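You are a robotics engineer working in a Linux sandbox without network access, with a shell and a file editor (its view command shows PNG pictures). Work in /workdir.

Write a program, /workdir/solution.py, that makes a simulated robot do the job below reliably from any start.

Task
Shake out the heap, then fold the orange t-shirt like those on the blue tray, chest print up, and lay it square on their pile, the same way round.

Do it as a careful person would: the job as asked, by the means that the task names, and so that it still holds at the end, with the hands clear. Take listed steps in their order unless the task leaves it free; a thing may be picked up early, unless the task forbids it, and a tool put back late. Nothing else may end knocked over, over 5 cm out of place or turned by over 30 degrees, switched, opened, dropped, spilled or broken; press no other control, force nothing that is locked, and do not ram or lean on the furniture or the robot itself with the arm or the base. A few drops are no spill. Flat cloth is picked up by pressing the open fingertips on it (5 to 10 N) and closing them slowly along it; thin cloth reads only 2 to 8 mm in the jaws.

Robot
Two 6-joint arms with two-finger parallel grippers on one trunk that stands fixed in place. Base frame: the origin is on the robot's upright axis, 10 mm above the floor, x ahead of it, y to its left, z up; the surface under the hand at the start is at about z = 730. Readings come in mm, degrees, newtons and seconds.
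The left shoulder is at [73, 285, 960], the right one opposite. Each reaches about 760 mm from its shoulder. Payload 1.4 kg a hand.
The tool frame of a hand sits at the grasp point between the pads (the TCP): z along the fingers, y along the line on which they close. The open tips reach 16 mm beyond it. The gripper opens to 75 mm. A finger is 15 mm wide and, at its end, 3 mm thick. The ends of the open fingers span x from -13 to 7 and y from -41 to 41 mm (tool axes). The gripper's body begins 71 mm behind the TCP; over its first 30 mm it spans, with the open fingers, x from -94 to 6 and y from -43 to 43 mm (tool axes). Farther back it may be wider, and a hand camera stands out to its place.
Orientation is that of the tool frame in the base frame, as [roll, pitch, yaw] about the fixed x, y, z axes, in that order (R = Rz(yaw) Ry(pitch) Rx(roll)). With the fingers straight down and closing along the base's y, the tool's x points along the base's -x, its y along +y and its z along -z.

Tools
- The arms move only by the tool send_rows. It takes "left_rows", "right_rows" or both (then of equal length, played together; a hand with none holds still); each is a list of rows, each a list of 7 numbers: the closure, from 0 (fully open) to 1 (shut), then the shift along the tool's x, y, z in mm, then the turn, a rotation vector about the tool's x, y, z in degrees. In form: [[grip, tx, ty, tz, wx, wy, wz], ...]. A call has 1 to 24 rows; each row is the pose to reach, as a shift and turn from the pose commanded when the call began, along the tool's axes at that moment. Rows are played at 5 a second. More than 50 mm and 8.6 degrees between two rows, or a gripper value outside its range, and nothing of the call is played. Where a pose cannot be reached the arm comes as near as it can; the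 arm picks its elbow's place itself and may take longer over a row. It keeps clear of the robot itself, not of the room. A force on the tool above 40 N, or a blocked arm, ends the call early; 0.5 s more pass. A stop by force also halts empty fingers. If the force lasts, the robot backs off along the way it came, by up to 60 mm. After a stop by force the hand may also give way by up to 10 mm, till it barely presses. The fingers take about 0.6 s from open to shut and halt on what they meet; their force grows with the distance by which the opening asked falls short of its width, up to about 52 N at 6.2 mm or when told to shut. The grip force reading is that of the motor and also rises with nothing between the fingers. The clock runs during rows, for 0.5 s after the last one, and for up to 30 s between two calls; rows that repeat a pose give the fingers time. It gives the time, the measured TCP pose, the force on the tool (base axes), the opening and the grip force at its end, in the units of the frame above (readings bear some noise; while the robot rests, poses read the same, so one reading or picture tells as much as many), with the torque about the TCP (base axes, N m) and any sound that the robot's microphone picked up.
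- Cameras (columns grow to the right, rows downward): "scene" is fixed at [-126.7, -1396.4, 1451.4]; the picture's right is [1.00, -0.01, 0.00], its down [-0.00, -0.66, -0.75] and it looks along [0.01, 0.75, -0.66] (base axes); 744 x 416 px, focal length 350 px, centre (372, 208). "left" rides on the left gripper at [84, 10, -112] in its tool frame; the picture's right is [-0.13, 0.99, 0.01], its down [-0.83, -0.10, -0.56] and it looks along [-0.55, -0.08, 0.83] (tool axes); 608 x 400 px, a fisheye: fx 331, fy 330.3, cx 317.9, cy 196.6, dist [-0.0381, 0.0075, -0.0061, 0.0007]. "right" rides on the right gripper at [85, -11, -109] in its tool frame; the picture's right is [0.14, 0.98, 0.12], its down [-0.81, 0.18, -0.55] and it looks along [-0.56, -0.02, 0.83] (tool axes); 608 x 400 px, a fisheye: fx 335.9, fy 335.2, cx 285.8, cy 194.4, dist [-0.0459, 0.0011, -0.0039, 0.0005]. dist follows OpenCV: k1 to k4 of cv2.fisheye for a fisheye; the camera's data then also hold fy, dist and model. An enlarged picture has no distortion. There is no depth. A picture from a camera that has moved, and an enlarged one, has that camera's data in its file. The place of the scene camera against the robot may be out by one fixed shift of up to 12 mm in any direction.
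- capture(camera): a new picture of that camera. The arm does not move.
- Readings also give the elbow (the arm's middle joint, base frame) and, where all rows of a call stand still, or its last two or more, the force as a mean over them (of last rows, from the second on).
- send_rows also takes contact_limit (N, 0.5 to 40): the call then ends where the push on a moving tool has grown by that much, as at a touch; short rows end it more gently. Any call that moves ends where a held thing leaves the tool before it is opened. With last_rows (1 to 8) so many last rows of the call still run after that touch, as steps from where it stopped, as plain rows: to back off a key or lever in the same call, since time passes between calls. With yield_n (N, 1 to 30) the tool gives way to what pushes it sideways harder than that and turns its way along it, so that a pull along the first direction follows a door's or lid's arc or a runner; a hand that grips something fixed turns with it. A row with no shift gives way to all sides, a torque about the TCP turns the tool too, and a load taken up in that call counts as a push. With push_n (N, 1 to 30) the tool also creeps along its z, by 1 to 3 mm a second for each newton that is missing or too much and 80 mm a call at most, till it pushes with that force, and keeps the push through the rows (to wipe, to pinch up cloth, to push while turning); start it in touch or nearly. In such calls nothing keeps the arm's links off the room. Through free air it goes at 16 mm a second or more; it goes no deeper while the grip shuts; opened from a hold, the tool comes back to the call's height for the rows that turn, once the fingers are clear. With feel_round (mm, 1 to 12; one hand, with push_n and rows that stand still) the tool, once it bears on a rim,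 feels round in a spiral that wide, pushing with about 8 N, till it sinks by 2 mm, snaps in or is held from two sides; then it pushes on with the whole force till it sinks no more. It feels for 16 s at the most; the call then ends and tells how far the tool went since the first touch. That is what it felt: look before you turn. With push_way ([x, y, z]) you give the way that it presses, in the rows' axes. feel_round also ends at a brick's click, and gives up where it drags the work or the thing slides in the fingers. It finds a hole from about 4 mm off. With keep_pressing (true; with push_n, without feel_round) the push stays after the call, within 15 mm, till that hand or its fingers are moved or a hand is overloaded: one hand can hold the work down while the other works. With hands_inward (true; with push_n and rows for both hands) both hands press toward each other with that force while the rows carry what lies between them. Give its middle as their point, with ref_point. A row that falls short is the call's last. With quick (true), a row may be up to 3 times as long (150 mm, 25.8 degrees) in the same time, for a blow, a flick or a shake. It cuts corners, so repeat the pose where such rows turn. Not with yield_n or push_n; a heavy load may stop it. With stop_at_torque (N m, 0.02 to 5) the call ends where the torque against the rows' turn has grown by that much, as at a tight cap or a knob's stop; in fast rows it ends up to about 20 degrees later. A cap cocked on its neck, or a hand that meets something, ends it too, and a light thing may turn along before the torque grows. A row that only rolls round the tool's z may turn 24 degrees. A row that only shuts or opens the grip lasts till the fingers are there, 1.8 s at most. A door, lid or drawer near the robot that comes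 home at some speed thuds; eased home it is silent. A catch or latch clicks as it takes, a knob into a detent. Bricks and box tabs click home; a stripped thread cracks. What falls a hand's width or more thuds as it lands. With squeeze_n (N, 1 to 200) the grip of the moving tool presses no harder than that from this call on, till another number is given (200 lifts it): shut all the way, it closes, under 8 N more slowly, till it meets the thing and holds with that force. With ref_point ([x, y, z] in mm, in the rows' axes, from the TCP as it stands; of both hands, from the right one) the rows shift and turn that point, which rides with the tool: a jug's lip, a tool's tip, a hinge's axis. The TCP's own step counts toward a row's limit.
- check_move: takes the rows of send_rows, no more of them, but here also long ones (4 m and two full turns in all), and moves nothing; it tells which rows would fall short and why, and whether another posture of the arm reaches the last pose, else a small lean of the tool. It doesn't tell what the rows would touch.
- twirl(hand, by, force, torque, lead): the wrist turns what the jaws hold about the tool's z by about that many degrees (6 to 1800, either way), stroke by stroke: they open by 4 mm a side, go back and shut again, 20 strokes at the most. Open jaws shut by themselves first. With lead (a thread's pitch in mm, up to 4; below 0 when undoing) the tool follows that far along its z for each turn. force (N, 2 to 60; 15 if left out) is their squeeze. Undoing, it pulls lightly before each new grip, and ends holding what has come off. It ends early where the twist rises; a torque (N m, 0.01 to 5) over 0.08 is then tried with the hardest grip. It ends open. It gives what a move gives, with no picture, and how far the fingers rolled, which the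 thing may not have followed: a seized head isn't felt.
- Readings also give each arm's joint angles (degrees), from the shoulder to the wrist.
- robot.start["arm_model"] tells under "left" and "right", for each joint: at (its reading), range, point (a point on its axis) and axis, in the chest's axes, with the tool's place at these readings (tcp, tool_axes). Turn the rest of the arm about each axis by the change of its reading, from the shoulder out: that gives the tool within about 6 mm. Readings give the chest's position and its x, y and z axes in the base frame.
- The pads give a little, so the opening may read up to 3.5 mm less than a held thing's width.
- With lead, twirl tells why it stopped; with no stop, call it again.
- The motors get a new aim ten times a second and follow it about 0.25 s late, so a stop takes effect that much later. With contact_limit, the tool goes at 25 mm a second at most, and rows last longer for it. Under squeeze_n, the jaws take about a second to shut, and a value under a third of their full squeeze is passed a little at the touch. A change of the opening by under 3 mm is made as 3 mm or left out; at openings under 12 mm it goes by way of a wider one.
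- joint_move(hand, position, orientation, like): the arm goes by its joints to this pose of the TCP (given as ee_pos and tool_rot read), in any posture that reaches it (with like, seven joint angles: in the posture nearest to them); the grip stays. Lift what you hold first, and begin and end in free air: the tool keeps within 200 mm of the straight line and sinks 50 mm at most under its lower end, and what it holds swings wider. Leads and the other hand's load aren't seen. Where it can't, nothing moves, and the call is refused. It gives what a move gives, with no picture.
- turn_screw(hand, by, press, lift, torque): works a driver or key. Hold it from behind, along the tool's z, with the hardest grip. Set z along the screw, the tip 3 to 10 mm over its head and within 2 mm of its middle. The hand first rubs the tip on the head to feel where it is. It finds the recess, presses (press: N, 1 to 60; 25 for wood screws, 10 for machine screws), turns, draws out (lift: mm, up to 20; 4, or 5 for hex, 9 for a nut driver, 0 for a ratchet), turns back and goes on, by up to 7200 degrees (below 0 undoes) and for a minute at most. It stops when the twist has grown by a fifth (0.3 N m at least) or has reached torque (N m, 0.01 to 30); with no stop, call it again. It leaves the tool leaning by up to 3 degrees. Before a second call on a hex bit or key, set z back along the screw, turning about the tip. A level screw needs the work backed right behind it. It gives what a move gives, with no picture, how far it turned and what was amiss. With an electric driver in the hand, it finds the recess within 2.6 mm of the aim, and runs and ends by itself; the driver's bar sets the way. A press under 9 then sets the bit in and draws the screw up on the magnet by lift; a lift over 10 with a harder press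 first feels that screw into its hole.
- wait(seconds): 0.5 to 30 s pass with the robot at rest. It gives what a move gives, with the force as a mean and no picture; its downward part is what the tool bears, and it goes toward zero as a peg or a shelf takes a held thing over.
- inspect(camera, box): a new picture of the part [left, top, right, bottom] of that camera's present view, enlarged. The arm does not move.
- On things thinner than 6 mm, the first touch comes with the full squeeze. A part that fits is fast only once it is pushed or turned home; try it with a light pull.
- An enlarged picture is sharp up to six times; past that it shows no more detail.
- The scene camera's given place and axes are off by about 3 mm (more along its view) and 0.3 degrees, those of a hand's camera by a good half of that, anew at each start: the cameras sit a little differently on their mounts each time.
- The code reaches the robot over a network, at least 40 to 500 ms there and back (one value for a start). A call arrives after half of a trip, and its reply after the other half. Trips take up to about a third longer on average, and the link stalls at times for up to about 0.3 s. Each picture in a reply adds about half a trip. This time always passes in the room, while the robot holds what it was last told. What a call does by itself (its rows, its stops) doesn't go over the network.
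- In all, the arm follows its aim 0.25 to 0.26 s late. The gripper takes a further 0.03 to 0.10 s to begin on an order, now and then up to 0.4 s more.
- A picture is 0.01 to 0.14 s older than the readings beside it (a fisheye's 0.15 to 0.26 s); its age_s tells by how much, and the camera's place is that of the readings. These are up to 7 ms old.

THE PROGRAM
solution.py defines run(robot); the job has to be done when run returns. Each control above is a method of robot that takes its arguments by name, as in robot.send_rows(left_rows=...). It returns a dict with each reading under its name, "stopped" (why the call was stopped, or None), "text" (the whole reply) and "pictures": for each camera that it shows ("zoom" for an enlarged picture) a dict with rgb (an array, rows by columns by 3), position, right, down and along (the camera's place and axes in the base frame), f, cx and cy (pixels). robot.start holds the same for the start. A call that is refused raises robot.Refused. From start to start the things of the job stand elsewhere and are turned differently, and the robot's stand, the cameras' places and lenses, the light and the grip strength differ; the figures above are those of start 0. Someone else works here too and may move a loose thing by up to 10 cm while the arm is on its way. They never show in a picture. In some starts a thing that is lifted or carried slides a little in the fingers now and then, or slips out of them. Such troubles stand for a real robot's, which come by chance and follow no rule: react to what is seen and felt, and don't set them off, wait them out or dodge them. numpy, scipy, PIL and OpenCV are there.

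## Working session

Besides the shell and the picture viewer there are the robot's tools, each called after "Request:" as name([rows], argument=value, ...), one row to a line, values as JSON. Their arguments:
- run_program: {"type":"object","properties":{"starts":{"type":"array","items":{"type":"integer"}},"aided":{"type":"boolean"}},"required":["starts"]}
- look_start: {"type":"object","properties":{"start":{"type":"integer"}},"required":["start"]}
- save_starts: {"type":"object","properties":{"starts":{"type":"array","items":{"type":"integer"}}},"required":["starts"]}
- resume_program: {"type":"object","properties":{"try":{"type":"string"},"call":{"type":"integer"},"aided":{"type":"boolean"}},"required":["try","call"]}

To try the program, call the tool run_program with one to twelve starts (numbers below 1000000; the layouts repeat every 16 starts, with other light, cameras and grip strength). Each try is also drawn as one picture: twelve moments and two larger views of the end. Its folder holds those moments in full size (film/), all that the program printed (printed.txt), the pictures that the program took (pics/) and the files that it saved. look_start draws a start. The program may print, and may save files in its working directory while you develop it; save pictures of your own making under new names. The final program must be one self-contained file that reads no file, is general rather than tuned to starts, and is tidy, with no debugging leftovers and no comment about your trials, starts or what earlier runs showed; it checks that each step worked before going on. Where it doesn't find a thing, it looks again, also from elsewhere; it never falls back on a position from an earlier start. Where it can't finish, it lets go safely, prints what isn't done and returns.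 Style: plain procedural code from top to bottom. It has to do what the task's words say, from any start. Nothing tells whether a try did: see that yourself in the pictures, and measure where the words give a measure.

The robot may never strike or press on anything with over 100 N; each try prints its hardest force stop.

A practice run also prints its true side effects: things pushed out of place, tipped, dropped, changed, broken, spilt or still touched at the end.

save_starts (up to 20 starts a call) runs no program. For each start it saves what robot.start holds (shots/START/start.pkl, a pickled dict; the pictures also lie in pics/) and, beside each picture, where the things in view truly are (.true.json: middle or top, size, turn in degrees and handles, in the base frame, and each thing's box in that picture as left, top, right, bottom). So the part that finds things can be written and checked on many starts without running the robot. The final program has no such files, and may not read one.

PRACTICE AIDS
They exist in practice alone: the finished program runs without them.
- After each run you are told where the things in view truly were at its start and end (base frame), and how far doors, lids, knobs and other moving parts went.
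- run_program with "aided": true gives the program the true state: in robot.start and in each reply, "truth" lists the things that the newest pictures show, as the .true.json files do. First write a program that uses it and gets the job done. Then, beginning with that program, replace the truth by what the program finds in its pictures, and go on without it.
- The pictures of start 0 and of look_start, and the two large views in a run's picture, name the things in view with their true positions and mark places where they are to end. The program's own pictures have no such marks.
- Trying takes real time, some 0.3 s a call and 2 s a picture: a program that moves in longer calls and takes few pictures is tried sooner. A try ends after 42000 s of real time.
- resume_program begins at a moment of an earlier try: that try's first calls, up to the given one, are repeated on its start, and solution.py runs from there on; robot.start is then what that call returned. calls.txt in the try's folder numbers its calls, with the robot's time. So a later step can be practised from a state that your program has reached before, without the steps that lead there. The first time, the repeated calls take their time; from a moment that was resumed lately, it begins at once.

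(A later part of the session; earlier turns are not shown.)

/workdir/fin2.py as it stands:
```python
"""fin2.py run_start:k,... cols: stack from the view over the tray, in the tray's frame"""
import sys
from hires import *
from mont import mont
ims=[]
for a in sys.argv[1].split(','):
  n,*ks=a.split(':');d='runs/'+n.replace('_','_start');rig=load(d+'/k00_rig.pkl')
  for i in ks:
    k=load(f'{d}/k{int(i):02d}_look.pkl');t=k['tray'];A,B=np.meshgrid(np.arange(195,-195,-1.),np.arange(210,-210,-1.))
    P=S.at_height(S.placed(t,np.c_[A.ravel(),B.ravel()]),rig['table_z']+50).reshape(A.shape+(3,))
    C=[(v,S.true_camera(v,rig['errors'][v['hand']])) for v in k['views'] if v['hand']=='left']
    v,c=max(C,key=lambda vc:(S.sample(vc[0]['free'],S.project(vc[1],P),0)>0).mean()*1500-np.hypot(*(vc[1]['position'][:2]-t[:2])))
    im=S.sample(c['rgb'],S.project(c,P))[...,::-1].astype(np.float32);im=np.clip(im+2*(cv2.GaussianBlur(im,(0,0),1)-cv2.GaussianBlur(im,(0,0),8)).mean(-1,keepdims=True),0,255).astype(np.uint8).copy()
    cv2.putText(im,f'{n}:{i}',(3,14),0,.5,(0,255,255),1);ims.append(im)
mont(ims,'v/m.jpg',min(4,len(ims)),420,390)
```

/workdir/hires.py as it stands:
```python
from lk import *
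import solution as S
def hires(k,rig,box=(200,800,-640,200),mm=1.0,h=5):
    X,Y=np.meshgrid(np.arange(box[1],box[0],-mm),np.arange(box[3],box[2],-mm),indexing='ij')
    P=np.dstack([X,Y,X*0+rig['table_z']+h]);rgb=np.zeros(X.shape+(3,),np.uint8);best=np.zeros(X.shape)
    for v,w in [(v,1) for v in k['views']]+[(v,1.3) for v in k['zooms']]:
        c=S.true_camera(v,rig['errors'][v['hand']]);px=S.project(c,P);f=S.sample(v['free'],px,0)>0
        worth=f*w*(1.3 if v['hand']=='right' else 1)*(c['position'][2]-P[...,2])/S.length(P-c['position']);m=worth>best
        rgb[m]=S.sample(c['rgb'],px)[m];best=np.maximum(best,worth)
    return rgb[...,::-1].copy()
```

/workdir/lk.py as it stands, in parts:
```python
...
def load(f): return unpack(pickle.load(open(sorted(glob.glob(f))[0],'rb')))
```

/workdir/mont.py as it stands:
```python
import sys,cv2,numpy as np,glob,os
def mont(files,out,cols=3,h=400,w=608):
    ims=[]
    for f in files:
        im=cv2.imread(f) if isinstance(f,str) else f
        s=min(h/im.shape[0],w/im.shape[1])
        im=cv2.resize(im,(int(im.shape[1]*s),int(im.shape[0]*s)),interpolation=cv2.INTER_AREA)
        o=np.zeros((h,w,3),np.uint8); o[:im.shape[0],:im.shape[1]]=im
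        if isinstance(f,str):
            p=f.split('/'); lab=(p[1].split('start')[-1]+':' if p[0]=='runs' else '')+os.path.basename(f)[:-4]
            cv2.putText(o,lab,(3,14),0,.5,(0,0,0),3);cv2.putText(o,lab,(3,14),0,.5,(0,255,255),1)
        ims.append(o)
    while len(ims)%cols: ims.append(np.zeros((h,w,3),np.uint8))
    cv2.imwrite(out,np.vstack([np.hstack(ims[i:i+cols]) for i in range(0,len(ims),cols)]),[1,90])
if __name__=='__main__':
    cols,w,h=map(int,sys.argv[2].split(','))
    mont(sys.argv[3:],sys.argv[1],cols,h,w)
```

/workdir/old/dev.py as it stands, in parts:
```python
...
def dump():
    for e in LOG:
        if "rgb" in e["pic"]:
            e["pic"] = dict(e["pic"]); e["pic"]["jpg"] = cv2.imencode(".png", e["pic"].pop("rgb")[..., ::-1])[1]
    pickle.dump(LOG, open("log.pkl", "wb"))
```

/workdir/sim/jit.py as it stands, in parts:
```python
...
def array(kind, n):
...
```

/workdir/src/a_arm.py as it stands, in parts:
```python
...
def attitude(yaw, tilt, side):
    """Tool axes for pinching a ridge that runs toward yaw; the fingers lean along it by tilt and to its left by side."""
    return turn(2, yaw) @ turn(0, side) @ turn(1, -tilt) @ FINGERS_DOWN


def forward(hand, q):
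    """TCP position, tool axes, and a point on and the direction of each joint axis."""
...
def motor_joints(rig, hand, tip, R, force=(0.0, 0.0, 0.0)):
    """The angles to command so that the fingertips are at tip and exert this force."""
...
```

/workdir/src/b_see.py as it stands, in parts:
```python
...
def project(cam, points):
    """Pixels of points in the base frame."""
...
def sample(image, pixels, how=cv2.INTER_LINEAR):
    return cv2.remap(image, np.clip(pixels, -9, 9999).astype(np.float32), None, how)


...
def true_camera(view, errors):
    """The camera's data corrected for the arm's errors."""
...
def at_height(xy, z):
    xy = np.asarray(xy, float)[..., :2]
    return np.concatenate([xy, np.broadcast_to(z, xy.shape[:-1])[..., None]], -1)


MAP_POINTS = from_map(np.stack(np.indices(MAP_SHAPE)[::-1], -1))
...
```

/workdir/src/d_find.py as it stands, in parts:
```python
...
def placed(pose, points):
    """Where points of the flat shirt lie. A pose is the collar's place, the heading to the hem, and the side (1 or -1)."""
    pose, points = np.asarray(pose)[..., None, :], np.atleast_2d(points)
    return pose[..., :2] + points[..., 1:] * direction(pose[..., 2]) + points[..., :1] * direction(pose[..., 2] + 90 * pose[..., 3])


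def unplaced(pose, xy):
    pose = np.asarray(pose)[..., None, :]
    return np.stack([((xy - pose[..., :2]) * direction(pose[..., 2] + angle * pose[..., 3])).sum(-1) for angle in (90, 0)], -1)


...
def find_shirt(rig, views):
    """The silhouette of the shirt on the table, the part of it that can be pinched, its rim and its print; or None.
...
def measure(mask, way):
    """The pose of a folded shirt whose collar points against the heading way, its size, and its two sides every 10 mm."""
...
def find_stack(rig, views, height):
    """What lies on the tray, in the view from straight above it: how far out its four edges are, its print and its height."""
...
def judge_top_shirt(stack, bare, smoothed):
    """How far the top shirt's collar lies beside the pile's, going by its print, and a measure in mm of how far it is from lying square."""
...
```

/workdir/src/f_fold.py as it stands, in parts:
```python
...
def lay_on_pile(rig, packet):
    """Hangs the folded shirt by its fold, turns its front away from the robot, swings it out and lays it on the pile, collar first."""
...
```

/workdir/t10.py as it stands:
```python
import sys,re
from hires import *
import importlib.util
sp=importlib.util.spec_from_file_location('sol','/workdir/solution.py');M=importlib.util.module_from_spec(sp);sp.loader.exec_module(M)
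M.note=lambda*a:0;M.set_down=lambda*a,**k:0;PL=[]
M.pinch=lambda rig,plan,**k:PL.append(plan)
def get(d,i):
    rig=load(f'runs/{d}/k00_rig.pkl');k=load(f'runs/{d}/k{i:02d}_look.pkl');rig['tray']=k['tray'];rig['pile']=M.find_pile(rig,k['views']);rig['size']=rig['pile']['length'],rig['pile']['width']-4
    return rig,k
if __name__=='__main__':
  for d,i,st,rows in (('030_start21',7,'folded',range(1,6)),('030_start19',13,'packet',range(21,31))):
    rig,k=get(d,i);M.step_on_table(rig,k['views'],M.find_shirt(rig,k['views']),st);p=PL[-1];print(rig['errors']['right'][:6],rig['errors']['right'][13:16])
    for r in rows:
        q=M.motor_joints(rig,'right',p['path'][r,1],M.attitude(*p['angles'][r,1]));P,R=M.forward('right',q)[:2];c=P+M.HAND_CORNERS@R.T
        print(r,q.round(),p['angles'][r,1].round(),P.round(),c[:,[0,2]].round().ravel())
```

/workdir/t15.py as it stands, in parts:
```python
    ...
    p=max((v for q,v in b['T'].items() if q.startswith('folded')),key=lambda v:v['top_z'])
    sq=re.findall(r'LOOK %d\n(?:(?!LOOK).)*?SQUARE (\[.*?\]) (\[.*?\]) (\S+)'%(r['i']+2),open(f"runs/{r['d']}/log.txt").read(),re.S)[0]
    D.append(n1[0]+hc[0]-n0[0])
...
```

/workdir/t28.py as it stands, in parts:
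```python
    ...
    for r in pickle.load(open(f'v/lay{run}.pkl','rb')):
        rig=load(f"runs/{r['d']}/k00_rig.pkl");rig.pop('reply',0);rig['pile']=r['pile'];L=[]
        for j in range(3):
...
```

View /workdir/v/m.jpg

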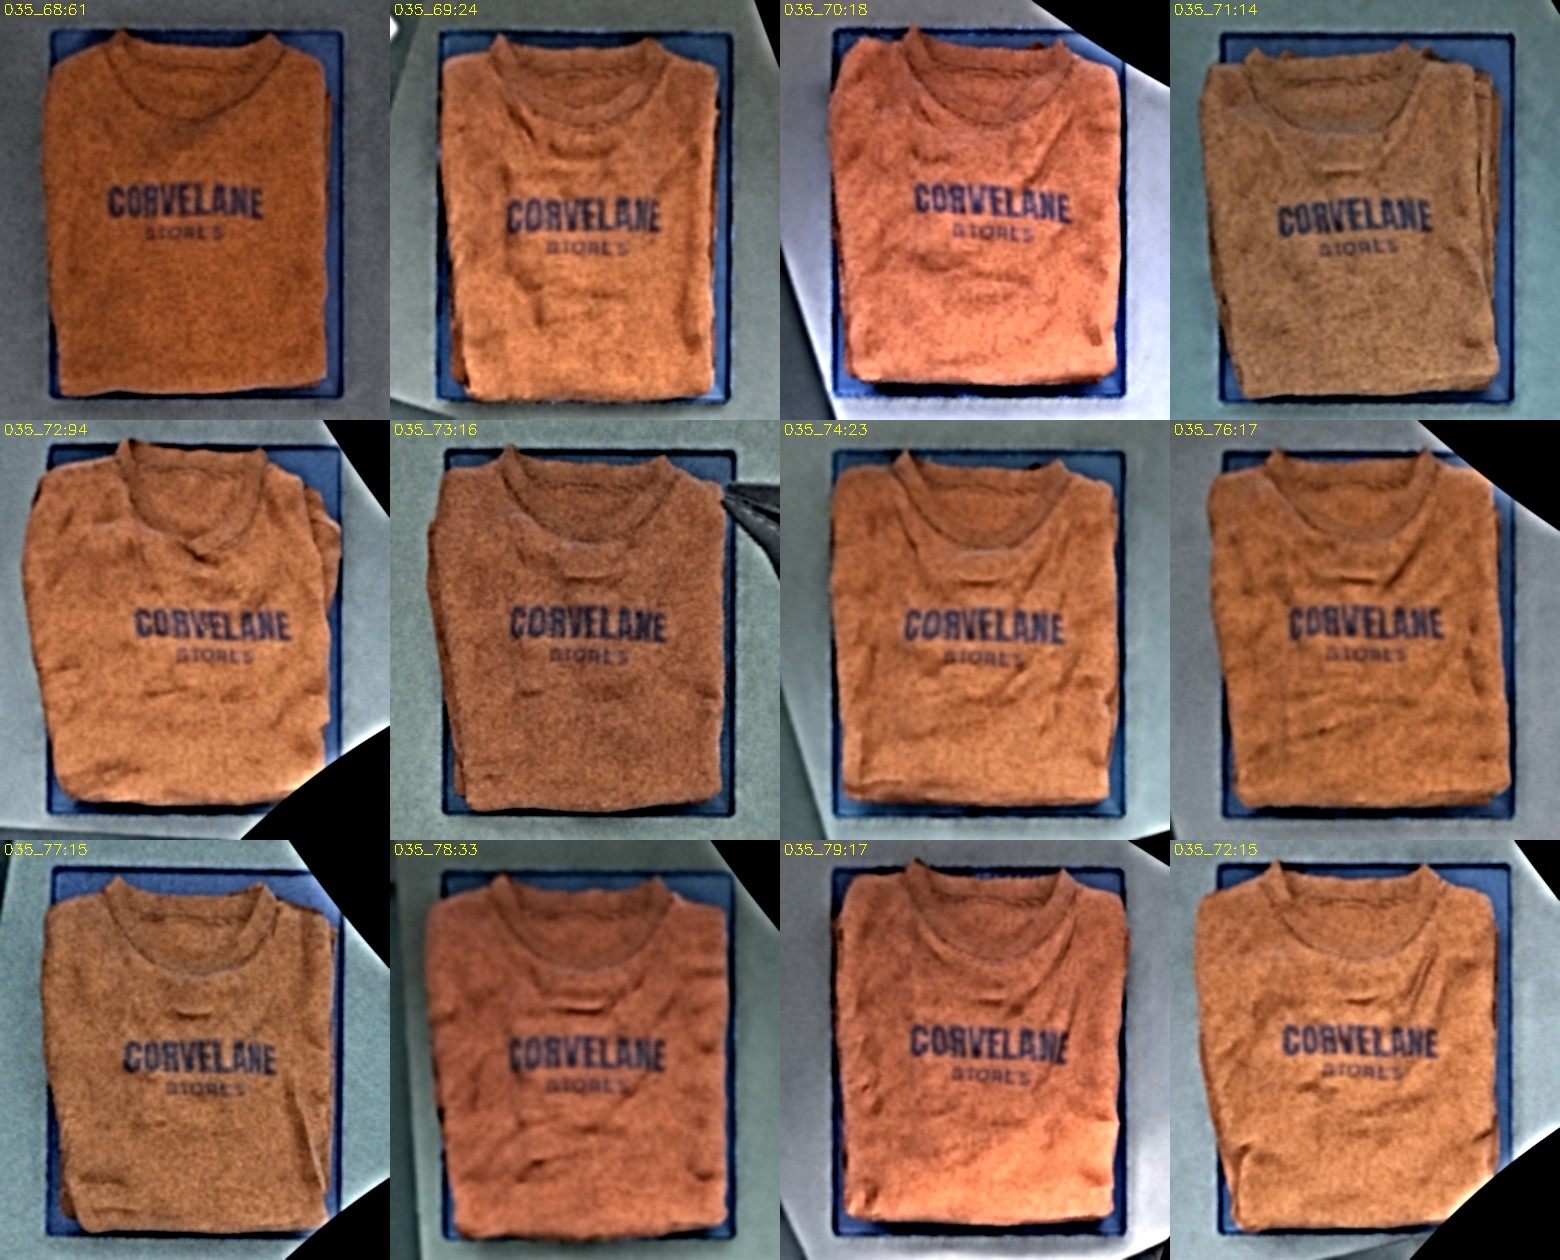

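```bash
cd /workdir && export OMP_NUM_THREADS=1 && python3 fin2.py 035_68:11:12:26:41,035_72:30:59:78:79:90,035_78:12:13,035_68:56; for n in 68 69 72 75 78; do echo == $n; grep -E "^(SQUARE|PILE)|PLAN lay_on" runs/035_start$n/log.txt | cut -c1-230; done; grep -E "HEIGHT" runs/035_start69/log.txt | awk '{printf "%s ", $NF}'
```

```text
== 68
PILE [681.2 379.8 189.    1. ] (np.float64(345.1118534235997), np.float64(260.18455660204137))
PLAN lay_on_pile 31 2.0 4 108 [ 365.4  -95.9  736.7  518.8 -109.8  736.7] [  3.5  36.6 -12.1   4.9   6.9 -11.7] [320.2 383.4 797.8 269.1 203.8 797.8] [-82.1  19.   25.8 -43.6   7.9  38.3]
SQUARE [29.8 -2.5 20.1  5.9] [ -3.5 -25.5] 0.9 774 826
SQUARE [30.9 -2.5 19.7  2.8] [ -6.4 -22.1] 1.0 786 826
PLAN lay_on_pile 31 1.0 4 108 [ 363.9  -99.7  736.7  516.6 -120.1  736.7] [ -0.   35.3 -12.2   1.9   5.7 -11.6] [300.3 389.2 797.1 258.1 207.3 797.1] [-80.4  17.7  22.3 -39.3   3.9  36.5]
SQUARE [26.4 14.2 28.2  5.9] [ 47.2 -15.7] 0.7 829 835
SQUARE [25.6 22.6 26.6 -4.9] [ 67.6 -16.3] 6.0 734 835
PLAN lay_on_pile 31 -3.0 4 108 [ 336.1 -114.2  736.7  490.1 -113.6  736.7] [  4.1  20.4 -12.4   8.3   1.3 -11.4] [296.7 388.4 797.1 251.3 207.3 797.1] [-87.5   8.9  19.6 -42.8   6.9  15.5]
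SQUARE [35.3 19.1 24.7 -1.9] [ 17.9 -27.6] 3.5 784 815
SQUARE [38.5 20.8 24.7 -5.3] [ 18.6 -27.3] 4.3 808 815
PLAN lay_on_pile 31 1.0 4 108 [ 361.2  -91.4  736.7  513.5 -114.4  736.7] [ -2.3  33.9 -12.2   1.5   5.5 -11.6] [293.9 386.9 796.8 253.9 204.5 796.8] [-81.1  16.7  20.8 -38.9   4.3  27.6]
SQUARE [-2.1 -2.9 16.4  9.7] [ -6.6 -22.9] 1.5 753 801
SQUARE [ 3.8 -2.7 10.9  5.4] [ -3.3 -15.4] 2.0 811 801
== 69
PILE [675.  362.2 192.1   1. ] (np.float64(346.54707182243453), np.float64(263.0004817804538))
PLAN lay_on_pile 31 4.0 4 108 [ 390.3  -95.1  731.8  542.2 -120.7  731.8] [ -2.5  42.8 -12.1  -0.3  11.7 -11.7] [308.8 353.6 791.8 271.6 170.6 791.8] [-81.9  25.9  22.2 -43.    9.9  33.5]
SQUARE [-5.1  0.4  4.5 15.4] [ 4.  -4.1] 1.9 880 860
SQUARE [-6.7 -2.4  2.1  8.5] [ 6.  -0.8] 0.1 883 860
SQUARE [-5.  -3.5  0.5  7.8] [ 3.7 -0.8] 0.7 875 860
SQUARE [-5.3 -2.7  0.5  8.3] [ 3.9 -0.6] 0.7 876 860
== 72
PILE [610.4 388.6 187.2   1. ] (np.float64(341.6340470775822), np.float64(259.1345137502476))
PLAN lay_on_pile 31 2.0 4 108 [ 359.8  -83.7  733.3  512.4 -104.2  733.3] [ -0.2  34.  -12.1   4.8   8.2 -11.7] [265.6 391.7 793.4 235.  217.1 793.4] [-81.7  16.7  10.2 -38.7  12.   11.2]
SQUARE [15.2 -3.7 12.1 10.2] [ -5.9 -12.4] 3.5 854 897
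SQUARE [17.8 -4.1 12.8  0.2] [  1.5 -14.1] 2.9 813 897
PLAN lay_on_pile 31 -0.0 4 108 [ 342.5 -100.1  733.3  496.2 -108.5  733.3] [  0.5  25.3 -12.3   9.3   4.6 -11.6] [260.2 383.7 793.5 235.  210.1 793.5] [-85.5  12.6  10.7 -39.   10.9  11.5]
SQUARE [21.6 -4.3 20.5 10.9] [32.2 -8.9] 11.7 766 896
PLAN lay_on_pile 31 -1.0 4 108 [ 338.6  -94.4  733.3  492.1 -106.6  733.3] [ -2.5  23.5 -12.3   7.9   3.7 -11.5] [257.2 384.  793.1 235.  212.7 793.1] [-86.1  11.6  10.3 -38.9  10.9  11.2]
SQUARE [24.5 11.8 12.  14.6] [33.4  2.2] 17.3 742 893
PLAN lay_on_pile 31 2.0 4 108 [ 359.8  -99.1  733.3  513.  -114.8  733.3] [  0.9  34.  -12.1   5.6   7.5 -11.7] [249.  388.  793.8 225.4 217.5 793.8] [-80.4  16.6   9.1 -37.7  12.   11.5]
SQUARE [ 3.7 -2.9 34.3  8.6] [  7.6 -23.7] -0.1 787 883
SQUARE [11.6 -0.7 29.4  1.2] [ 12.7 -24.6] 1.3 744 883
PLAN lay_on_pile 31 1.0 4 108 [ 351.4  -90.8  733.3  504.9 -104.   733.3] [ -5.   32.2 -12.2   3.3   6.7 -11.6] [244.  366.5 793.3 235.3 189.6 793.3] [-83.9  17.5   8.4 -38.7  13.2  10.8]
SQUARE [15.7 10.  19.4  6.1] [26.6 -5.7] 3.4 843 891
SQUARE [21.1 10.9 18.9  0.9] [26.  -8.8] 4.6 816 891
== 75
PILE [693.8 380.8 186.5   1. ] (np.float64(341.8180180860243), np.float64(256.1285642778421))
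PLAN lay_on_pile 31 3.0 4 108 [ 364.3  -84.   735.1  517.3 -101.2  735.1] [  5.5  40.5 -12.1   7.1   9.8 -11.7] [338.8 383.5 795.4 273.5 208.5 795.4] [-82.5  21.7  31.9 -43.6   8.7  38.6]
SQUARE [ 5.4 -2.5 -2.7 22.9] [ -9.  -12.4] 0.7 873 951
SQUARE [10.5  5.3 -8.2 16. ] [-6.  -7.4] 0.5 934 951
== 78
PILE [683.4 342.6 172.6   1. ] (np.float64(339.1810692433497), np.float64(259.6383225360979))
PLAN lay_on_pile 31 3.0 4 108 [ 390.3  -71.5  753.9  540.3 -106.5  753.9] [ -3.7  44.7 -12.1  -4.1  12.7 -11.7] [316.7 380.  814.1 280.4 196.9 814.1] [-78.4  26.6  31.  -43.8  15.5  43.8]
SQUARE [18.1  4.7 -1.4 17.2] [-12.4  -3. ] 0.3 904 902
SQUARE [23.1  3.  -5.2 12.7] [-11.1   1.7] 1.0 878 902
PLAN lay_on_pile 31 3.0 4 108 [ 380.9  -76.   753.9  532.7 -101.9  753.9] [ -0.7  44.8 -12.1  -2.1  11.2 -11.7] [315.8 379.3 813.9 280.3 196.  813.9] [-78.5  26.7  30.8 -44.5  14.5  44.6]
SQUARE [ 2.9  2.2  6.  11.2] [ 9.  -2.9] 2.7 941 918
SQUARE [4.5 5.3 5.7 9.4] [ 9.9 -1.3] 2.2 929 918
False 31.0 33.0 33.0 31.0 31.0 33.0 45.0 31.0 31.0 31.0 29.0 29.0 31.0 29.0 31.0 51.0 61.0 55.0 55.0 83.0 59.0 63.0 59.0 
```

View /workdir/v/m.jpg

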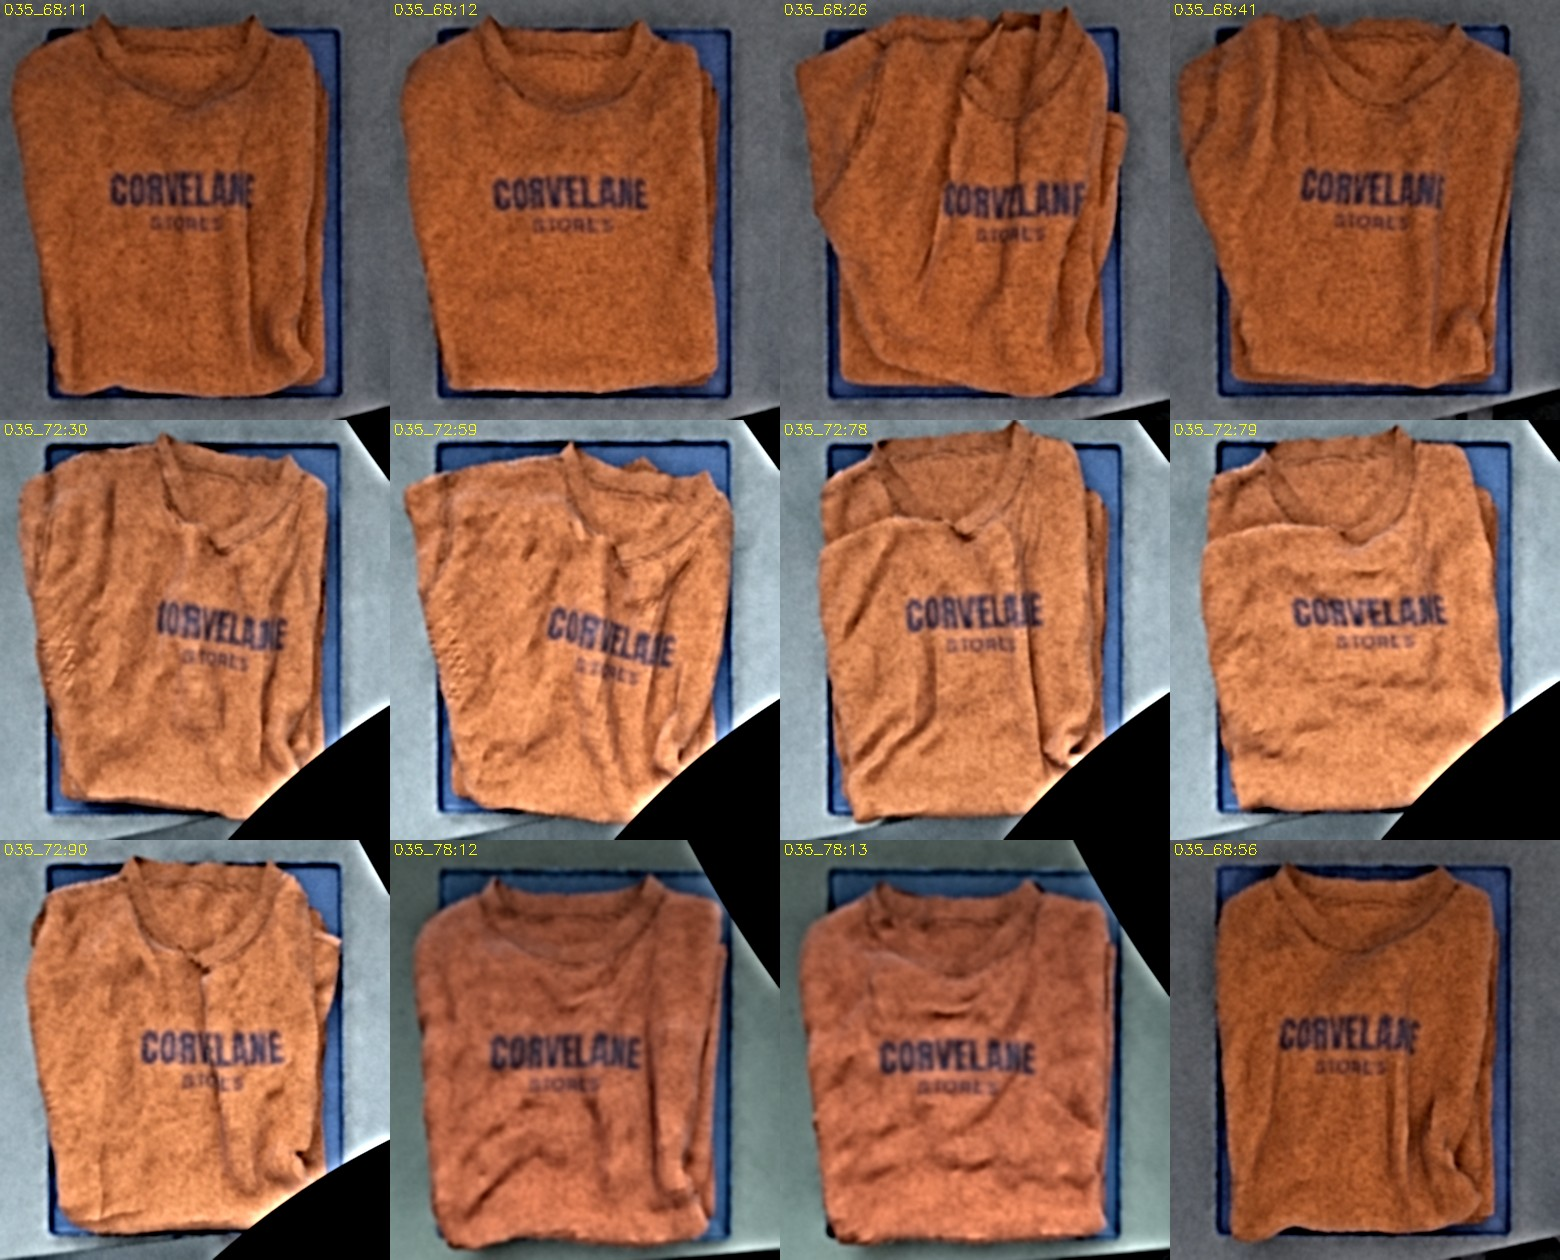

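```bash
cd /workdir && export OMP_NUM_THREADS=1 && cat > t37.py <<'E'
from t10 import *
import glob,pickle,os
M.pile_height=lambda*a:0
R=[]
for d in sorted(glob.glob('runs/03[345]_start*')):
    S_=open(d+'/log.txt').read().split('STATE ')[1:]
    for j,s in enumerate(S_):
        m=re.search(r'PLAN lay_on_pile[^\[]*'+r'\[([^\]]*)\] ?'*4,s)
        if not m:continue
        i=int(re.search(r'LOOK (\d+)',s)[1])
        if not os.path.exists(f'{d}/k{i+1:02d}_look.pkl'):continue
        e=[np.array(m[q].split(),float).reshape(2,3) for q in(1,2,3,4)]
        rig,k=get(d[5:],i);b=M.find_stack(rig,k['views'],36);sg=M.find_shirt(rig,k['views']);pk=M.measure(sg['shirt'],90.)
        k2=load(f'{d}/k{i+1:02d}_look.pkl');rig['tray']=k2['tray']
        try:st=M.find_stack(rig,k2['views'],55)
        except M.Trouble:continue
        g=re.findall(r'g([\d.]+)/([\d.]+)',s)
        far=[re.search(r'FAR \[[^\]]*\] (\w+) \[([^\]]*)\]',x) for x in S_[:j]];far=[x for x in far if x][-1][2]
        R.append(dict(d=d[5:],i=i,e=e,b=b,st=st,pk=pk,pile=rig['pile'],g=np.array(g,float),far=np.array(far.split(),float),room=rig['room'],j=M.judge_top_shirt(st,b,0)))
pickle.dump(R,open('v/l37.pkl','wb'))
E
python3 t37.py; cat > t38.py <<'E'
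import pickle,numpy as np
R=pickle.load(open('v/l37.pkl','rb'))
for r in sorted(R,key=lambda r:r['e'][0][0,0]):
    ov=(r['st']['edges']-r['b']['edges']).T.ravel();sh=r['st']['print'].mean(0)-r['b']['print'].mean(0)
    print(r['d'][1:3],r['d'][-2:],'%2d'%r['i'],'x%3d y%4d way%3d t%2d'%(*r['e'][0][0,:2],r['pk']['pose'][2],r['e'][1][0,1]),'P%3d,%3d,%3d'%(*r['pile']['pose'][:2],r['pile']['pose'][2]%360-180),'w%3d'%r['pk']['width'],'far%3d'%r['far'][0],'ov%3d%3d%3d%3d'%tuple(ov),'sh%3d%4d'%tuple(sh),'off%3d e%2d'%tuple(np.clip(r['j'],-99,99)),'open%3d'%(ov[0]+r['j'][0]*.6),r['g'][-6:-2,0])
E
python3 t38.py
```

```text
34 61 41 x321 y-151 way 95 t14 P615,272, -5 w289 far134 ov 16 19 30  9 sh 30 -27 off-10 e40 open 10 [9.9 4.4 8.3 3.6]
34 60 36 x330 y-112 way 89 t19 P678,227, -6 w280 far136 ov -5 17 10  2 sh 12 -10 off  8 e22 open  0 [ 6.6  6.6 36.  36. ]
35 68 40 x336 y-114 way 90 t20 P635,218,-11 w260 far122 ov 35 19 24 -1 sh 17 -27 off 24 e54 open 50 [ 3.   7.  35.5 36. ]
35 72 58 x338 y -94 way 85 t23 P579,266, -4 w259 far118 ov 24 11 11 14 sh 33   2 off 99 e81 open 85 [ 3.6  7.  35.9 36.5]
33 41 36 x341 y-109 way 87 t27 P637,252, -6 w265 far138 ov  3 -1  1 12 sh  9   4 off  0 e16 open  3 [ 5.8  7.1 35.7 36.4]
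34 52 12 x341 y-120 way 88 t23 P653,190,-14 w270 far131 ov 16 -2 11 15 sh 13 -14 off 16 e26 open 26 [ 3.9  6.2 36.3 35.9]
33 41 19 x341 y-111 way 88 t29 P607,199, -6 w266 far136 ov  6  0  6  7 sh  3   0 off  7 e14 open 10 [ 5.4  7.1 36.  36. ]
35 72 29 x342 y-100 way 86 t25 P587,258, -5 w258 far124 ov 21 -4 20 10 sh 32  -8 off 72 e57 open 65 [ 2.9  8.4 35.5 35.7]
33 44 12 x344 y -87 way 85 t29 P665,241, -6 w269 far135 ov  1  3 13  2 sh 29  -2 off 41 e33 open 26 [ 1.9  6.7 35.8 36. ]
35 79 13 x345 y -95 way 85 t34 P617,258,  0 w267 far127 ov -6 16 15  7 sh 16  -9 off 30 e24 open 11 [ 6.2  6.5 36.  36. ]
34 61 54 x346 y-117 way 86 t27 P621,259, -6 w270 far128 ov -5 -3 25 19 sh 13 -18 off 29 e45 open 12 [ 4.7  7.  36.4 36.1]
34 62 57 x348 y -98 way 85 t30 P662,224, -9 w281 far122 ov -4 -4 -8 -3 sh  0   2 off  0 e 2 open -5 [36.6 36.3 32.6 33.3]
34 63 21 x348 y-112 way 87 t34 P627,257, -2 w278 far139 ov  5  1  8  7 sh  6  -6 off 12 e16 open 13 [ 6.1  7.2 35.7 36.5]
35 74 19 x349 y -89 way 85 t37 P643,231, -5 w265 far128 ov -7  5  3  3 sh 17  -8 off 20 e16 open  4 [ 5.5  6.8 36.5 36. ]
35 72 89 x351 y -90 way 85 t32 P583,272,  0 w270 far117 ov 15 10 19  6 sh 26  -5 off 27 e25 open 31 [ 3.6  6.7 36.5 36.3]
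33 40 66 x351 y-104 way 86 t31 P590,275, -2 w278 far133 ov 13 -2  9 18 sh  2  -7 off-16 e28 open  3 [35.8 35.5 32.8 32.6]
33 36 67 x351 y -84 way 79 t27 P629,224,-12 w282 far133 ov 21 -1 16 17 sh -6 -10 off-16 e34 open 11 [ 5.9  6.2 36.3 35.9]
34 61 15 x352 y-126 way 86 t29 P633,242,-11 w284 far136 ov  7 -1 16 16 sh 24 -15 off  6 e32 open 11 [ 6.   7.8 35.9 35.9]
34 60 12 x352 y -76 way 83 t29 P672,236, -6 w292 far138 ov -1 16  5  9 sh 10  -8 off  7 e21 open  3 [ 7.   7.7 35.7 36. ]
34 58 53 x352 y -96 way 85 t42 P657,224, -3 w267 far134 ov  2 10  5 11 sh 12  -4 off 41 e33 open 27 [35.8 36.2 32.8 33.2]
33 36 14 x353 y -99 way 82 t29 P657,198,-12 w271 far129 ov 20 -2 11  6 sh -2 -13 off -3 e27 open 18 [ 5.1  7.  35.5 36.3]
35 76 13 x353 y -76 way 83 t33 P674,225, -7 w264 far131 ov -3  1 15  2 sh  7 -15 off  9 e20 open  2 [ 6.1  6.1 36.3 36.3]
34 50 39 x353 y -85 way 80 t31 P602,284,  3 w292 far152 ov 24 12  9 24 sh 22   0 off 10 e37 open 31 [ 4.   8.4 35.6 35.8]
33 36 51 x355 y-105 way 82 t31 P639,227, -9 w266 far121 ov 29 -4 11 21 sh -2  -9 off  0 e37 open 28 [ 5.9  7.  36.3 36.3]
35 73 12 x355 y-105 way 85 t34 P649,226,-13 w259 far125 ov  6  1 10  6 sh  6 -12 off 27 e22 open 23 [ 5.9  5.9 36.  35.7]
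34 54 24 x355 y -86 way 86 t45 P655,270, -4 w272 far141 ov 15 11  9 21 sh  0 -14 off-14 e31 open  6 [ 6.5  7.1 36.  36. ]
33 32 18 x356 y-106 way 88 t39 P642,245, -7 w268 far136 ov  6 -2  7 11 sh  3 -17 off -2 e18 open  5 [ 6.   5.7 36.4 35.9]
34 56 13 x356 y -92 way 85 t31 P593,260, -7 w271 far139 ov -6 17 -6 19 sh 13  12 off 27 e25 open 10 [ 6.4  6.1 36.  36. ]
34 58 20 x357 y -85 way 83 t43 P640,229, -5 w274 far131 ov 24 10  2 22 sh 21   0 off 19 e35 open 36 [ 6.8  7.5 36.  36.2]
34 54 40 x357 y -85 way 83 t44 P659,258, -3 w280 far135 ov 22 -2  1  9 sh-11  -3 off-27 e29 open  6 [ 6.8  7.5 36.  36. ]
34 54 67 x357 y -78 way 86 t45 P649,266, -1 w271 far128 ov 38  3 -5 16 sh  9   7 off  5 e50 open 42 [ 6.5  6.1 36.4 36. ]
33 46 17 x358 y -75 way 81 t38 P661,223, -9 w271 far129 ov 24 -2  4 10 sh -3  -2 off-23 e31 open  9 [ 6.2  6.4 35.4 35.6]
33 40 19 x358 y-103 way 84 t33 P595,260, -7 w276 far146 ov 21 -2  0 20 sh -3   3 off-13 e27 open 13 [ 5.8  6.7 36.2 36. ]
33 42 82 x358 y -89 way 79 t44 P647,225, -5 w290 far142 ov 14 16 13 12 sh 12 -11 off-21 e31 open  1 [ 4.6  5.5 35.9 36.1]
34 50 60 x358 y -66 way 81 t36 P615,283,  4 w272 far122 ov  0  4 -4 17 sh 11  32 off 25 e32 open 14 [ 6.   7.6 36.4 36.2]
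34 60 71 x359 y -85 way 82 t35 P674,218, -6 w283 far139 ov -4 -3  9 15 sh 11  -1 off-17 e25 open-14 [ 6.3  6.3 36.  36.4]
35 72 13 x359 y -83 way 82 t34 P594,255, -7 w265 far122 ov 15 -3 12 10 sh -5 -12 off 16 e22 open 24 [ 6.1  6.7 36.3 35.9]
35 72 77 x359 y -99 way 84 t34 P569,267, -5 w268 far118 ov  3 -2 34  8 sh  7 -23 off  2 e44 open  5 [ 8.   6.5 35.7 35.5]
33 36 35 x360 y -87 way 82 t31 P630,218,-13 w274 far135 ov 16 -1  8 15 sh  9  -8 off  6 e24 open 20 [ 5.5  6.6 35.5 36.3]
35 68 55 x361 y -91 way 81 t33 P636,227, -9 w266 far129 ov -2 -2 16  9 sh -6 -22 off  5 e26 open  1 [ 6.   8.  36.2 36.2]
35 77 10 x361 y-104 way 85 t35 P634,231,-12 w252 far122 ov  1  0 -3 11 sh 15   3 off 18 e14 open 12 [ 7.4  6.8 36.3 36.1]
34 60 56 x361 y -88 way 82 t36 P679,222, -4 w286 far137 ov  3 19 12  3 sh 34  -4 off-10 e24 open -2 [ 4.2  5.6 36.4 35.7]
33 43 11 x362 y -81 way 81 t42 P660,181,-16 w262 far128 ov  9 -3  0 17 sh  1  -1 off -7 e22 open  4 [ 6.5  6.7 36.5 36. ]
33 51 31 x363 y -91 way 86 t41 P575,234, -4 w268 far136 ov 23 -3  1 21 sh -9   0 off -7 e30 open 19 [35.6 36.1 32.6 33.1]
35 68 25 x363 y -99 way 82 t35 P642,225,-10 w262 far128 ov 26 14 28  5 sh 47 -15 off 20 e40 open 38 [ 1.8  6.2 35.8 36.5]
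35 70 14 x364 y -92 way 85 t45 P645,263, -1 w260 far125 ov -7  9 10  5 sh 17  -9 off 14 e16 open  1 [ 6.2  6.5 36.5 35.9]
34 53 24 x364 y-105 way 84 t35 P663,167,-11 w276 far142 ov -5  8 -2 16 sh  1   9 off 13 e22 open  2 [ 7.1  7.5 36.  36.4]
34 54 85 x364 y -86 way 85 t46 P653,270, -1 w264 far127 ov  9  0 -7 23 sh 11   8 off  2 e30 open 10 [ 6.5  7.1 36.  36. ]
34 52 51 x364 y-107 way 81 t34 P629,206,-14 w268 far125 ov 14 -2 12 23 sh -8 -20 off-12 e36 open  7 [ 5.9  6.6 36.3 35.9]
34 62 58 x364 y -83 way 80 t38 P661,226, -9 w283 far122 ov 34  4 -9 13 sh 17   6 off 11 e45 open 41 [ 7.   5.5 35.5 36.3]
33 44 31 x364 y -80 way 82 t41 P687,226, -6 w266 far135 ov  7  1  4 11 sh  2  -2 off -7 e16 open  2 [ 5.5  7.  36.  36.2]
35 68 10 x365 y -95 way 84 t36 P654,202,-13 w265 far131 ov 29 -2 20  5 sh -3 -25 off  3 e38 open 31 [ 4.2  6.5 36.5 35.8]
34 61 28 x365 y-110 way 84 t37 P593,229, -6 w282 far138 ov 17 -3 18 32 sh  6 -19 off-18 e51 open  6 [ 6.5  6.2 36.4 36.4]
33 51 63 x366 y -92 way 85 t41 P587,253, -6 w273 far142 ov 16 -3  0 27 sh-10   4 off -8 e36 open 10 [ 6.2  7.2 35.9 36.3]
33 42 14 x367 y -82 way 81 t45 P645,232, -6 w275 far129 ov 23 -2  8 13 sh  5 -10 off  4 e30 open 26 [ 6.   6.  36.1 36.1]
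33 51 17 x367 y-104 way 87 t40 P614,224,-12 w276 far137 ov 38 -2  1 33 sh -1   1 off -6 e49 open 34 [ 6.9  6.5 35.7 35.9]
34 58 71 x367 y -82 way 81 t45 P648,229, -5 w281 far135 ov  0 18  0 14 sh 14   7 off 32 e26 open 18 [ 5.9  6.6 36.3 36. ]
34 67 42 x367 y-107 way 85 t41 P612,214,-11 w271 far134 ov  0 -2  3 26 sh  3   2 off 12 e34 open  7 [ 7.   7.4 36.1 35.8]
33 46 32 x369 y -83 way 81 t43 P660,224, -8 w276 far131 ov 17 -5  1 20 sh -7   0 off-30 e26 open -1 [ 6.7  6.2 36.1 35.9]
33 42 37 x370 y -99 way 83 t45 P653,229, -7 w278 far124 ov 16 -3 18 23 sh 24 -16 off -8 e42 open 11 [ 5.5  5.3 36.1 35.4]
34 55 18 x373 y -71 way 81 t44 P693,172,-17 w280 far123 ov  8  2 -7 12 sh  6  10 off  6 e16 open 12 [ 5.9  6.7 36.3 36.3]
35 71 10 x373 y -82 way 81 t44 P683,152,-19 w264 far131 ov 10 -2 -2 15 sh -2   0 off-22 e20 open -3 [ 6.6  6.6 36.3 35.9]
33 30 12 x373 y -82 way 82 t45 P663,228, -9 w271 far137 ov 14  3 -8 21 sh  6  22 off  5 e27 open 17 [ 6.7  7.5 36.2 35.5]
34 62 12 x376 y -68 way 79 t40 P661,224,-10 w291 far152 ov 14 12 -4 31 sh  6  17 off 10 e40 open 20 [ 5.5  7.  36.3 36.3]
34 67 30 x378 y -95 way 86 t37 P615,206,-14 w282 far135 ov -1 -1  2 25 sh 20   7 off 28 e33 open 15 [ 6.2  6.7 35.5 36.1]
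35 78 29 x380 y -76 way 80 t44 P661,228, -8 w277 far129 ov  2  2  5 11 sh  8  -2 off 17 e17 open 13 [ 5.9  5.9 36.6 36.3]
34 62 77 x382 y -78 way 78 t40 P663,224, -9 w293 far148 ov  8 14  0 30 sh 15   4 off 25 e39 open 23 [0. 0. 0. 0.]
33 49 16 x383 y -79 way 79 t44 P652,198, -8 w267 far130 ov  5  0  0 12 sh -9   3 off -1 e16 open  4 [ 6.2  6.2 36.4 35.8]
34 62 42 x384 y -75 way 76 t42 P662,225, -9 w280 far134 ov 39 -4 -9 35 sh  4  29 off-26 e50 open 23 [ 7.8  6.3 36.3 35.5]
35 69 17 x390 y -95 way 80 t42 P655,199, -8 w253 far123 ov -5  0  4 15 sh  3  -4 off 11 e20 open  1 [ 5.9  7.6 36.4 36.4]
35 78 11 x390 y -71 way 76 t44 P661,227, -8 w279 far129 ov 18  4 -1 17 sh-12  -3 off -2 e23 open 16 [ 5.3  6.6 35.6 36. ]
```

```bash
cd /workdir && export OMP_NUM_THREADS=1 && cat > t39.py <<'E'
from t10 import *
import pickle
from mont import mont
R=pickle.load(open('v/l37.pkl','rb'));O=[]
for r in R:
    s=[x for x in open(f"runs/{r['d']}/log.txt").read().split('STATE ')[1:] if re.search(r'LOOK %d\n'%r['i'],x)][0]
    L=[l for l in s[s.index('PLAN lay_on'):].splitlines() if ' n13 ' in l or ' n14 ' in l or ' n15 ' in l]
    L=[l for l in L if all(float(w)<15 for w in re.findall(r'g([\d.]+)/',l))]
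    if not L:continue
    v=[np.array(x.split(),float) for x in re.findall(r'\[([-\d. ]+)\]',L[0])];g=np.array(re.findall(r'g([\d.]+)/',L[0]),float)
    rig=load(f"runs/{r['d']}/k00_rig.pkl");k=load(f"runs/{r['d']}/k{r['i']:02d}_look.pkl");rig['tray']=k['tray']
    sg=M.find_shirt(rig,k['views']);p=r['pk']['pose'];P=M.unplaced(p,M.MAP_POINTS[sg['shirt']]);sp=M.unplaced(p,r['e'][0][:,:2])
    edge=[P[np.abs(P[:,0]-a)<8,1].max()-b for a,b in sp];side=[np.abs(P[(np.abs(P[:,1]-b)<8)&(P[:,0]*a>0),0]).max()-abs(a) for a,b in sp]
    dev=[]
    for i,h in enumerate(M.HANDS):
        q=M.motor_joints(rig,h,r['e'][0][i],M.attitude(*r['e'][1][i]));w=M.forward(h,q)[0];dev.append(np.r_[M.unplaced(p,v[2*i][:2])[0]-M.unplaced(p,w[:2])[0],v[2*i][2]-w[2]])
    X,Y=np.meshgrid(np.arange(-170,170.),np.arange(-20,380.));Q=M.at_height(M.placed(p,np.c_[X.ravel(),Y.ravel()]),rig['table_z']+12).reshape(X.shape+(3,))
    C=[(w,M.true_camera(w,rig['errors'][w['hand']])) for w in k['views']]
    w,c=max(C,key=lambda vc:(M.sample(vc[0]['free'],M.project(vc[1],Q),0)>0).mean()*1500-np.hypot(*(vc[1]['position'][:2]-Q[300,170,:2])))
    O.append(dict(r=r,g=g,edge=edge,side=side,dev=dev,F=v[1::2],im=M.sample(c['rgb'],M.project(c,Q)),sp=sp))
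pickle.dump(O,open('v/l39.pkl','wb'))
for o in sorted(O,key=lambda o:o['g'][0]):
    r=o['r'];print(r['d'][-2:],'%2d'%r['i'],'g%.1f %.1f'%tuple(o['g']),'t%2d'%r['e'][1][0,1],'edge%3d%3d side%3d%3d'%(*o['edge'],*o['side']),'dev%3d%3d%3d |%3d%3d%3d'%(*o['dev'][0],*o['dev'][1]),'F%3d%3d%3d'%tuple(o['F'][0]),'e%d'%min(r['j'][1],99))
E
python3 t39.py
```

```text
68 25 g1.8 6.2 t35 edge 24 28 side 50 57 dev -6  1  3 | -7  9  4 F  0  2  8 e40
44 12 g1.9 6.7 t29 edge 28 31 side 63 62 dev -1  2  6 |-13  8  7 F -4  2  9 e33
72 29 g2.9 8.4 t25 edge 28 30 side 52 57 dev -4  8  5 | -5  1  6 F  0  3  9 e57
72 58 g3.6 7.0 t23 edge 31 30 side 52 61 dev  0  6  4 | -6  2  5 F  0  1 10 e81
72 89 g3.6 6.7 t32 edge 25 30 side 54 59 dev  0  1  5 |-10  9  6 F  1  0  8 e25
50 39 g4.0 8.4 t31 edge 25 32 side 53 57 dev  0  1  3 |-10  9  7 F  0  1  9 e37
60 56 g4.2 5.6 t36 edge 21 33 side 57 61 dev -2  0  7 |-12  8 11 F  0  0  7 e24
68 10 g4.2 6.5 t36 edge 30 27 side 58 62 dev -6 -1  5 | -9  6  4 F  2 -1  8 e38
62 77 g4.4 7.0 t40 edge 26 33 side 69 73 dev -7  1  8 | -8  8  7 F -1  1 10 e39
42 82 g4.6 5.5 t44 edge 27 31 side 60 65 dev -1  0  8 | -9  8  5 F  1  0  7 e31
61 54 g4.7 7.0 t27 edge 27 32 side 57 60 dev -3 -2 10 | -7 10  1 F  0  1  8 e45
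36 14 g5.1 7.0 t29 edge 30 31 side 68 68 dev -4  3  7 | -3  8  3 F  0  0  8 e27
78 11 g5.3 6.6 t44 edge 31 28 side 67 58 dev -4  6  2 | -5  9  4 F  0  0  9 e23
36 35 g5.5 6.6 t31 edge 31 29 side 64 67 dev -2  2  7 | -8  9  3 F  0  1  9 e24
42 37 g5.5 5.3 t45 edge 30 25 side 62 68 dev -3  2  5 | -3  7  5 F  0  0  8 e42
44 31 g5.5 7.0 t41 edge 25 34 side 65 68 dev -6 -2  9 | -9  7  7 F  0  0  8 e16
62 12 g5.5 7.0 t40 edge 30 31 side 67 72 dev -4  3  7 | -6  7  8 F  0  1  9 e40
74 19 g5.5 6.8 t37 edge 31 27 side 56 60 dev -7  0  5 | -7  9  7 F  0 -1  6 e16
40 19 g5.8 6.7 t33 edge 30 30 side 60 62 dev -4  0  7 | -7  8  4 F -1  2  9 e27
36 51 g5.9 7.0 t31 edge 32 28 side 60 64 dev -5  1  7 | -7 11  3 F  1  0  7 e37
36 67 g5.9 6.2 t27 edge 28 31 side 62 64 dev -2  5  6 |-12 10  4 F  0  1 10 e34
52 51 g5.9 6.6 t34 edge 31 31 side 66 65 dev -2  0  8 | -8  8  7 F  0  4  8 e36
55 18 g5.9 6.7 t44 edge 32 29 side 60 62 dev -6  4  3 | -7  8  5 F  1  1  8 e16
58 71 g5.9 6.6 t45 edge 32 24 side 61 67 dev -4  2  3 | -9  7  8 F  1  0  7 e26
69 17 g5.9 7.6 t42 edge 31 31 side 48 49 dev -5  0  8 | -7  8  7 F  0  0  8 e20
73 12 g5.9 5.9 t34 edge 32 25 side 51 55 dev -7  0  9 | -8  6  5 F  1 -1  8 e22
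78 29 g5.9 5.9 t44 edge 31 29 side 64 67 dev -4  3  5 | -5  8  4 F  2  0  7 e17
32 18 g6.0 5.7 t39 edge 32 23 side 57 67 dev -3  1  7 | -8  5  5 F  0  0  8 e18
42 14 g6.0 6.0 t45 edge 28 30 side 60 66 dev -6 -1  4 | -9  6  7 F  0  2  9 e30
50 60 g6.0 7.6 t36 edge 33 30 side 62 64 dev  0  4  3 |-11  6  6 F  1  0  7 e32
61 15 g6.0 7.8 t29 edge 26 27 side 50 55 dev -6 -2 10 | -5  5  3 F -1  4  9 e32
68 55 g6.0 8.0 t33 edge 32 28 side 65 62 dev -3  1  5 |-12 10  7 F  1 -1  7 e26
63 21 g6.1 7.2 t34 edge 28 26 side 64 65 dev -6 -3 10 | -7  8  4 F  0  2  9 e16
72 13 g6.1 6.7 t34 edge 30 30 side 57 56 dev -6  3  5 |-11  8  5 F  0  0  9 e22
76 13 g6.1 6.1 t33 edge 28 30 side 56 55 dev  0 -2  5 |-16  8  5 F  0  0  8 e20
46 17 g6.2 6.4 t38 edge 33 27 side 58 63 dev -3  2  4 | -6  9  4 F  0  2  9 e31
49 16 g6.2 6.2 t44 edge 32 31 side 66 67 dev -4  2  7 | -5 10  3 F  0  0  8 e16
51 31 g6.2 7.3 t41 edge 28 31 side 59 66 dev -4  4  5 |-10 10  9 F  0  0  7 e30
51 63 g6.2 7.2 t41 edge 33 24 side 62 68 dev -3  2  4 | -6  7  8 F  0  3  9 e36
58 53 g6.2 5.8 t42 edge 32 28 side 64 68 dev -1  4  3 | -8 10  8 F -1  2  8 e33
67 30 g6.2 6.7 t37 edge 32 23 side 58 61 dev -5  1  4 | -5  8  7 F  0  1  9 e33
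70 14 g6.2 6.5 t45 edge 30 26 side 52 58 dev -4  0  4 | -5  3  8 F  0  1  8 e16
79 13 g6.2 6.5 t34 edge 29 30 side 58 59 dev -2  1  4 | -6  5  4 F  0  2  9 e24
60 71 g6.3 6.3 t35 edge 30 32 side 57 59 dev -3 -2  9 |-15  5 10 F  0  0  8 e25
40 66 g6.4 6.6 t31 edge 32 28 side 60 62 dev  0  2  7 | -9 11  5 F  0  1  8 e28
56 13 g6.4 6.1 t31 edge 33 21 side 58 62 dev -1 -3  5 | -8 11  3 F  0  2  7 e25
43 11 g6.5 6.7 t42 edge 30 29 side 59 64 dev -6 -1  6 | -7  5  0 F  0  2  8 e22
54 24 g6.5 7.1 t45 edge 30 24 side 60 69 dev -4  3  5 |-10  3  8 F  1  0  8 e31
54 67 g6.5 6.1 t45 edge 31 29 side 64 65 dev -4  3  5 |-10  7  8 F  0  0  8 e50
54 85 g6.5 7.1 t46 edge 27 32 side 58 65 dev -2  1  6 |-14  8  7 F  0  1  7 e30
61 28 g6.5 6.2 t37 edge 24 30 side 59 57 dev -6 -1  9 | -7  9  4 F  0  1  9 e51
71 10 g6.6 6.6 t44 edge 31 31 side 54 57 dev -5  0  7 | -6  9  4 F  1  0  7 e20
30 12 g6.7 7.5 t45 edge 32 28 side 62 67 dev -6  0  6 | -3  7  1 F  1  1  7 e27
46 32 g6.7 6.2 t43 edge 28 32 side 60 61 dev -4  0  4 | -7  6  3 F  0  0  7 e26
54 40 g6.8 7.5 t44 edge 30 31 side 64 63 dev -4  0  5 | -6  9  6 F  0  1  8 e29
58 20 g6.8 7.5 t43 edge 32 25 side 65 71 dev -3  4  2 | -6  8  7 F  1  0  7 e35
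51 17 g6.9 6.5 t40 edge 31 29 side 55 62 dev -2  4  3 | -7  7  9 F  1  0  8 e49
60 12 g7.0 7.7 t29 edge 29 32 side 63 57 dev  0 -3  7 |-10 10  8 F -1 -1  9 e21
62 58 g7.0 5.5 t38 edge 32 24 side 64 64 dev -6  1  7 | -6  8  9 F  0  0  8 e45
67 42 g7.0 7.4 t41 edge 29 30 side 64 64 dev -5  0  5 | -7  8  6 F  0  0  8 e34
53 24 g7.1 7.5 t35 edge 29 31 side 60 62 dev -4  0  8 | -6 10  6 F  0 -1  9 e22
77 10 g7.4 6.8 t35 edge 28 31 side 47 51 dev -7 -5  8 | -4  8  4 F  0  0  9 e14
62 42 g7.8 6.3 t42 edge 23 33 side 56 69 dev -7  0 11 | -9 11 10 F  0  0  8 e50
72 77 g8.0 6.5 t34 edge 27 30 side 53 59 dev -2 -7  9 |-10  8  5 F  1 -1  7 e44
```

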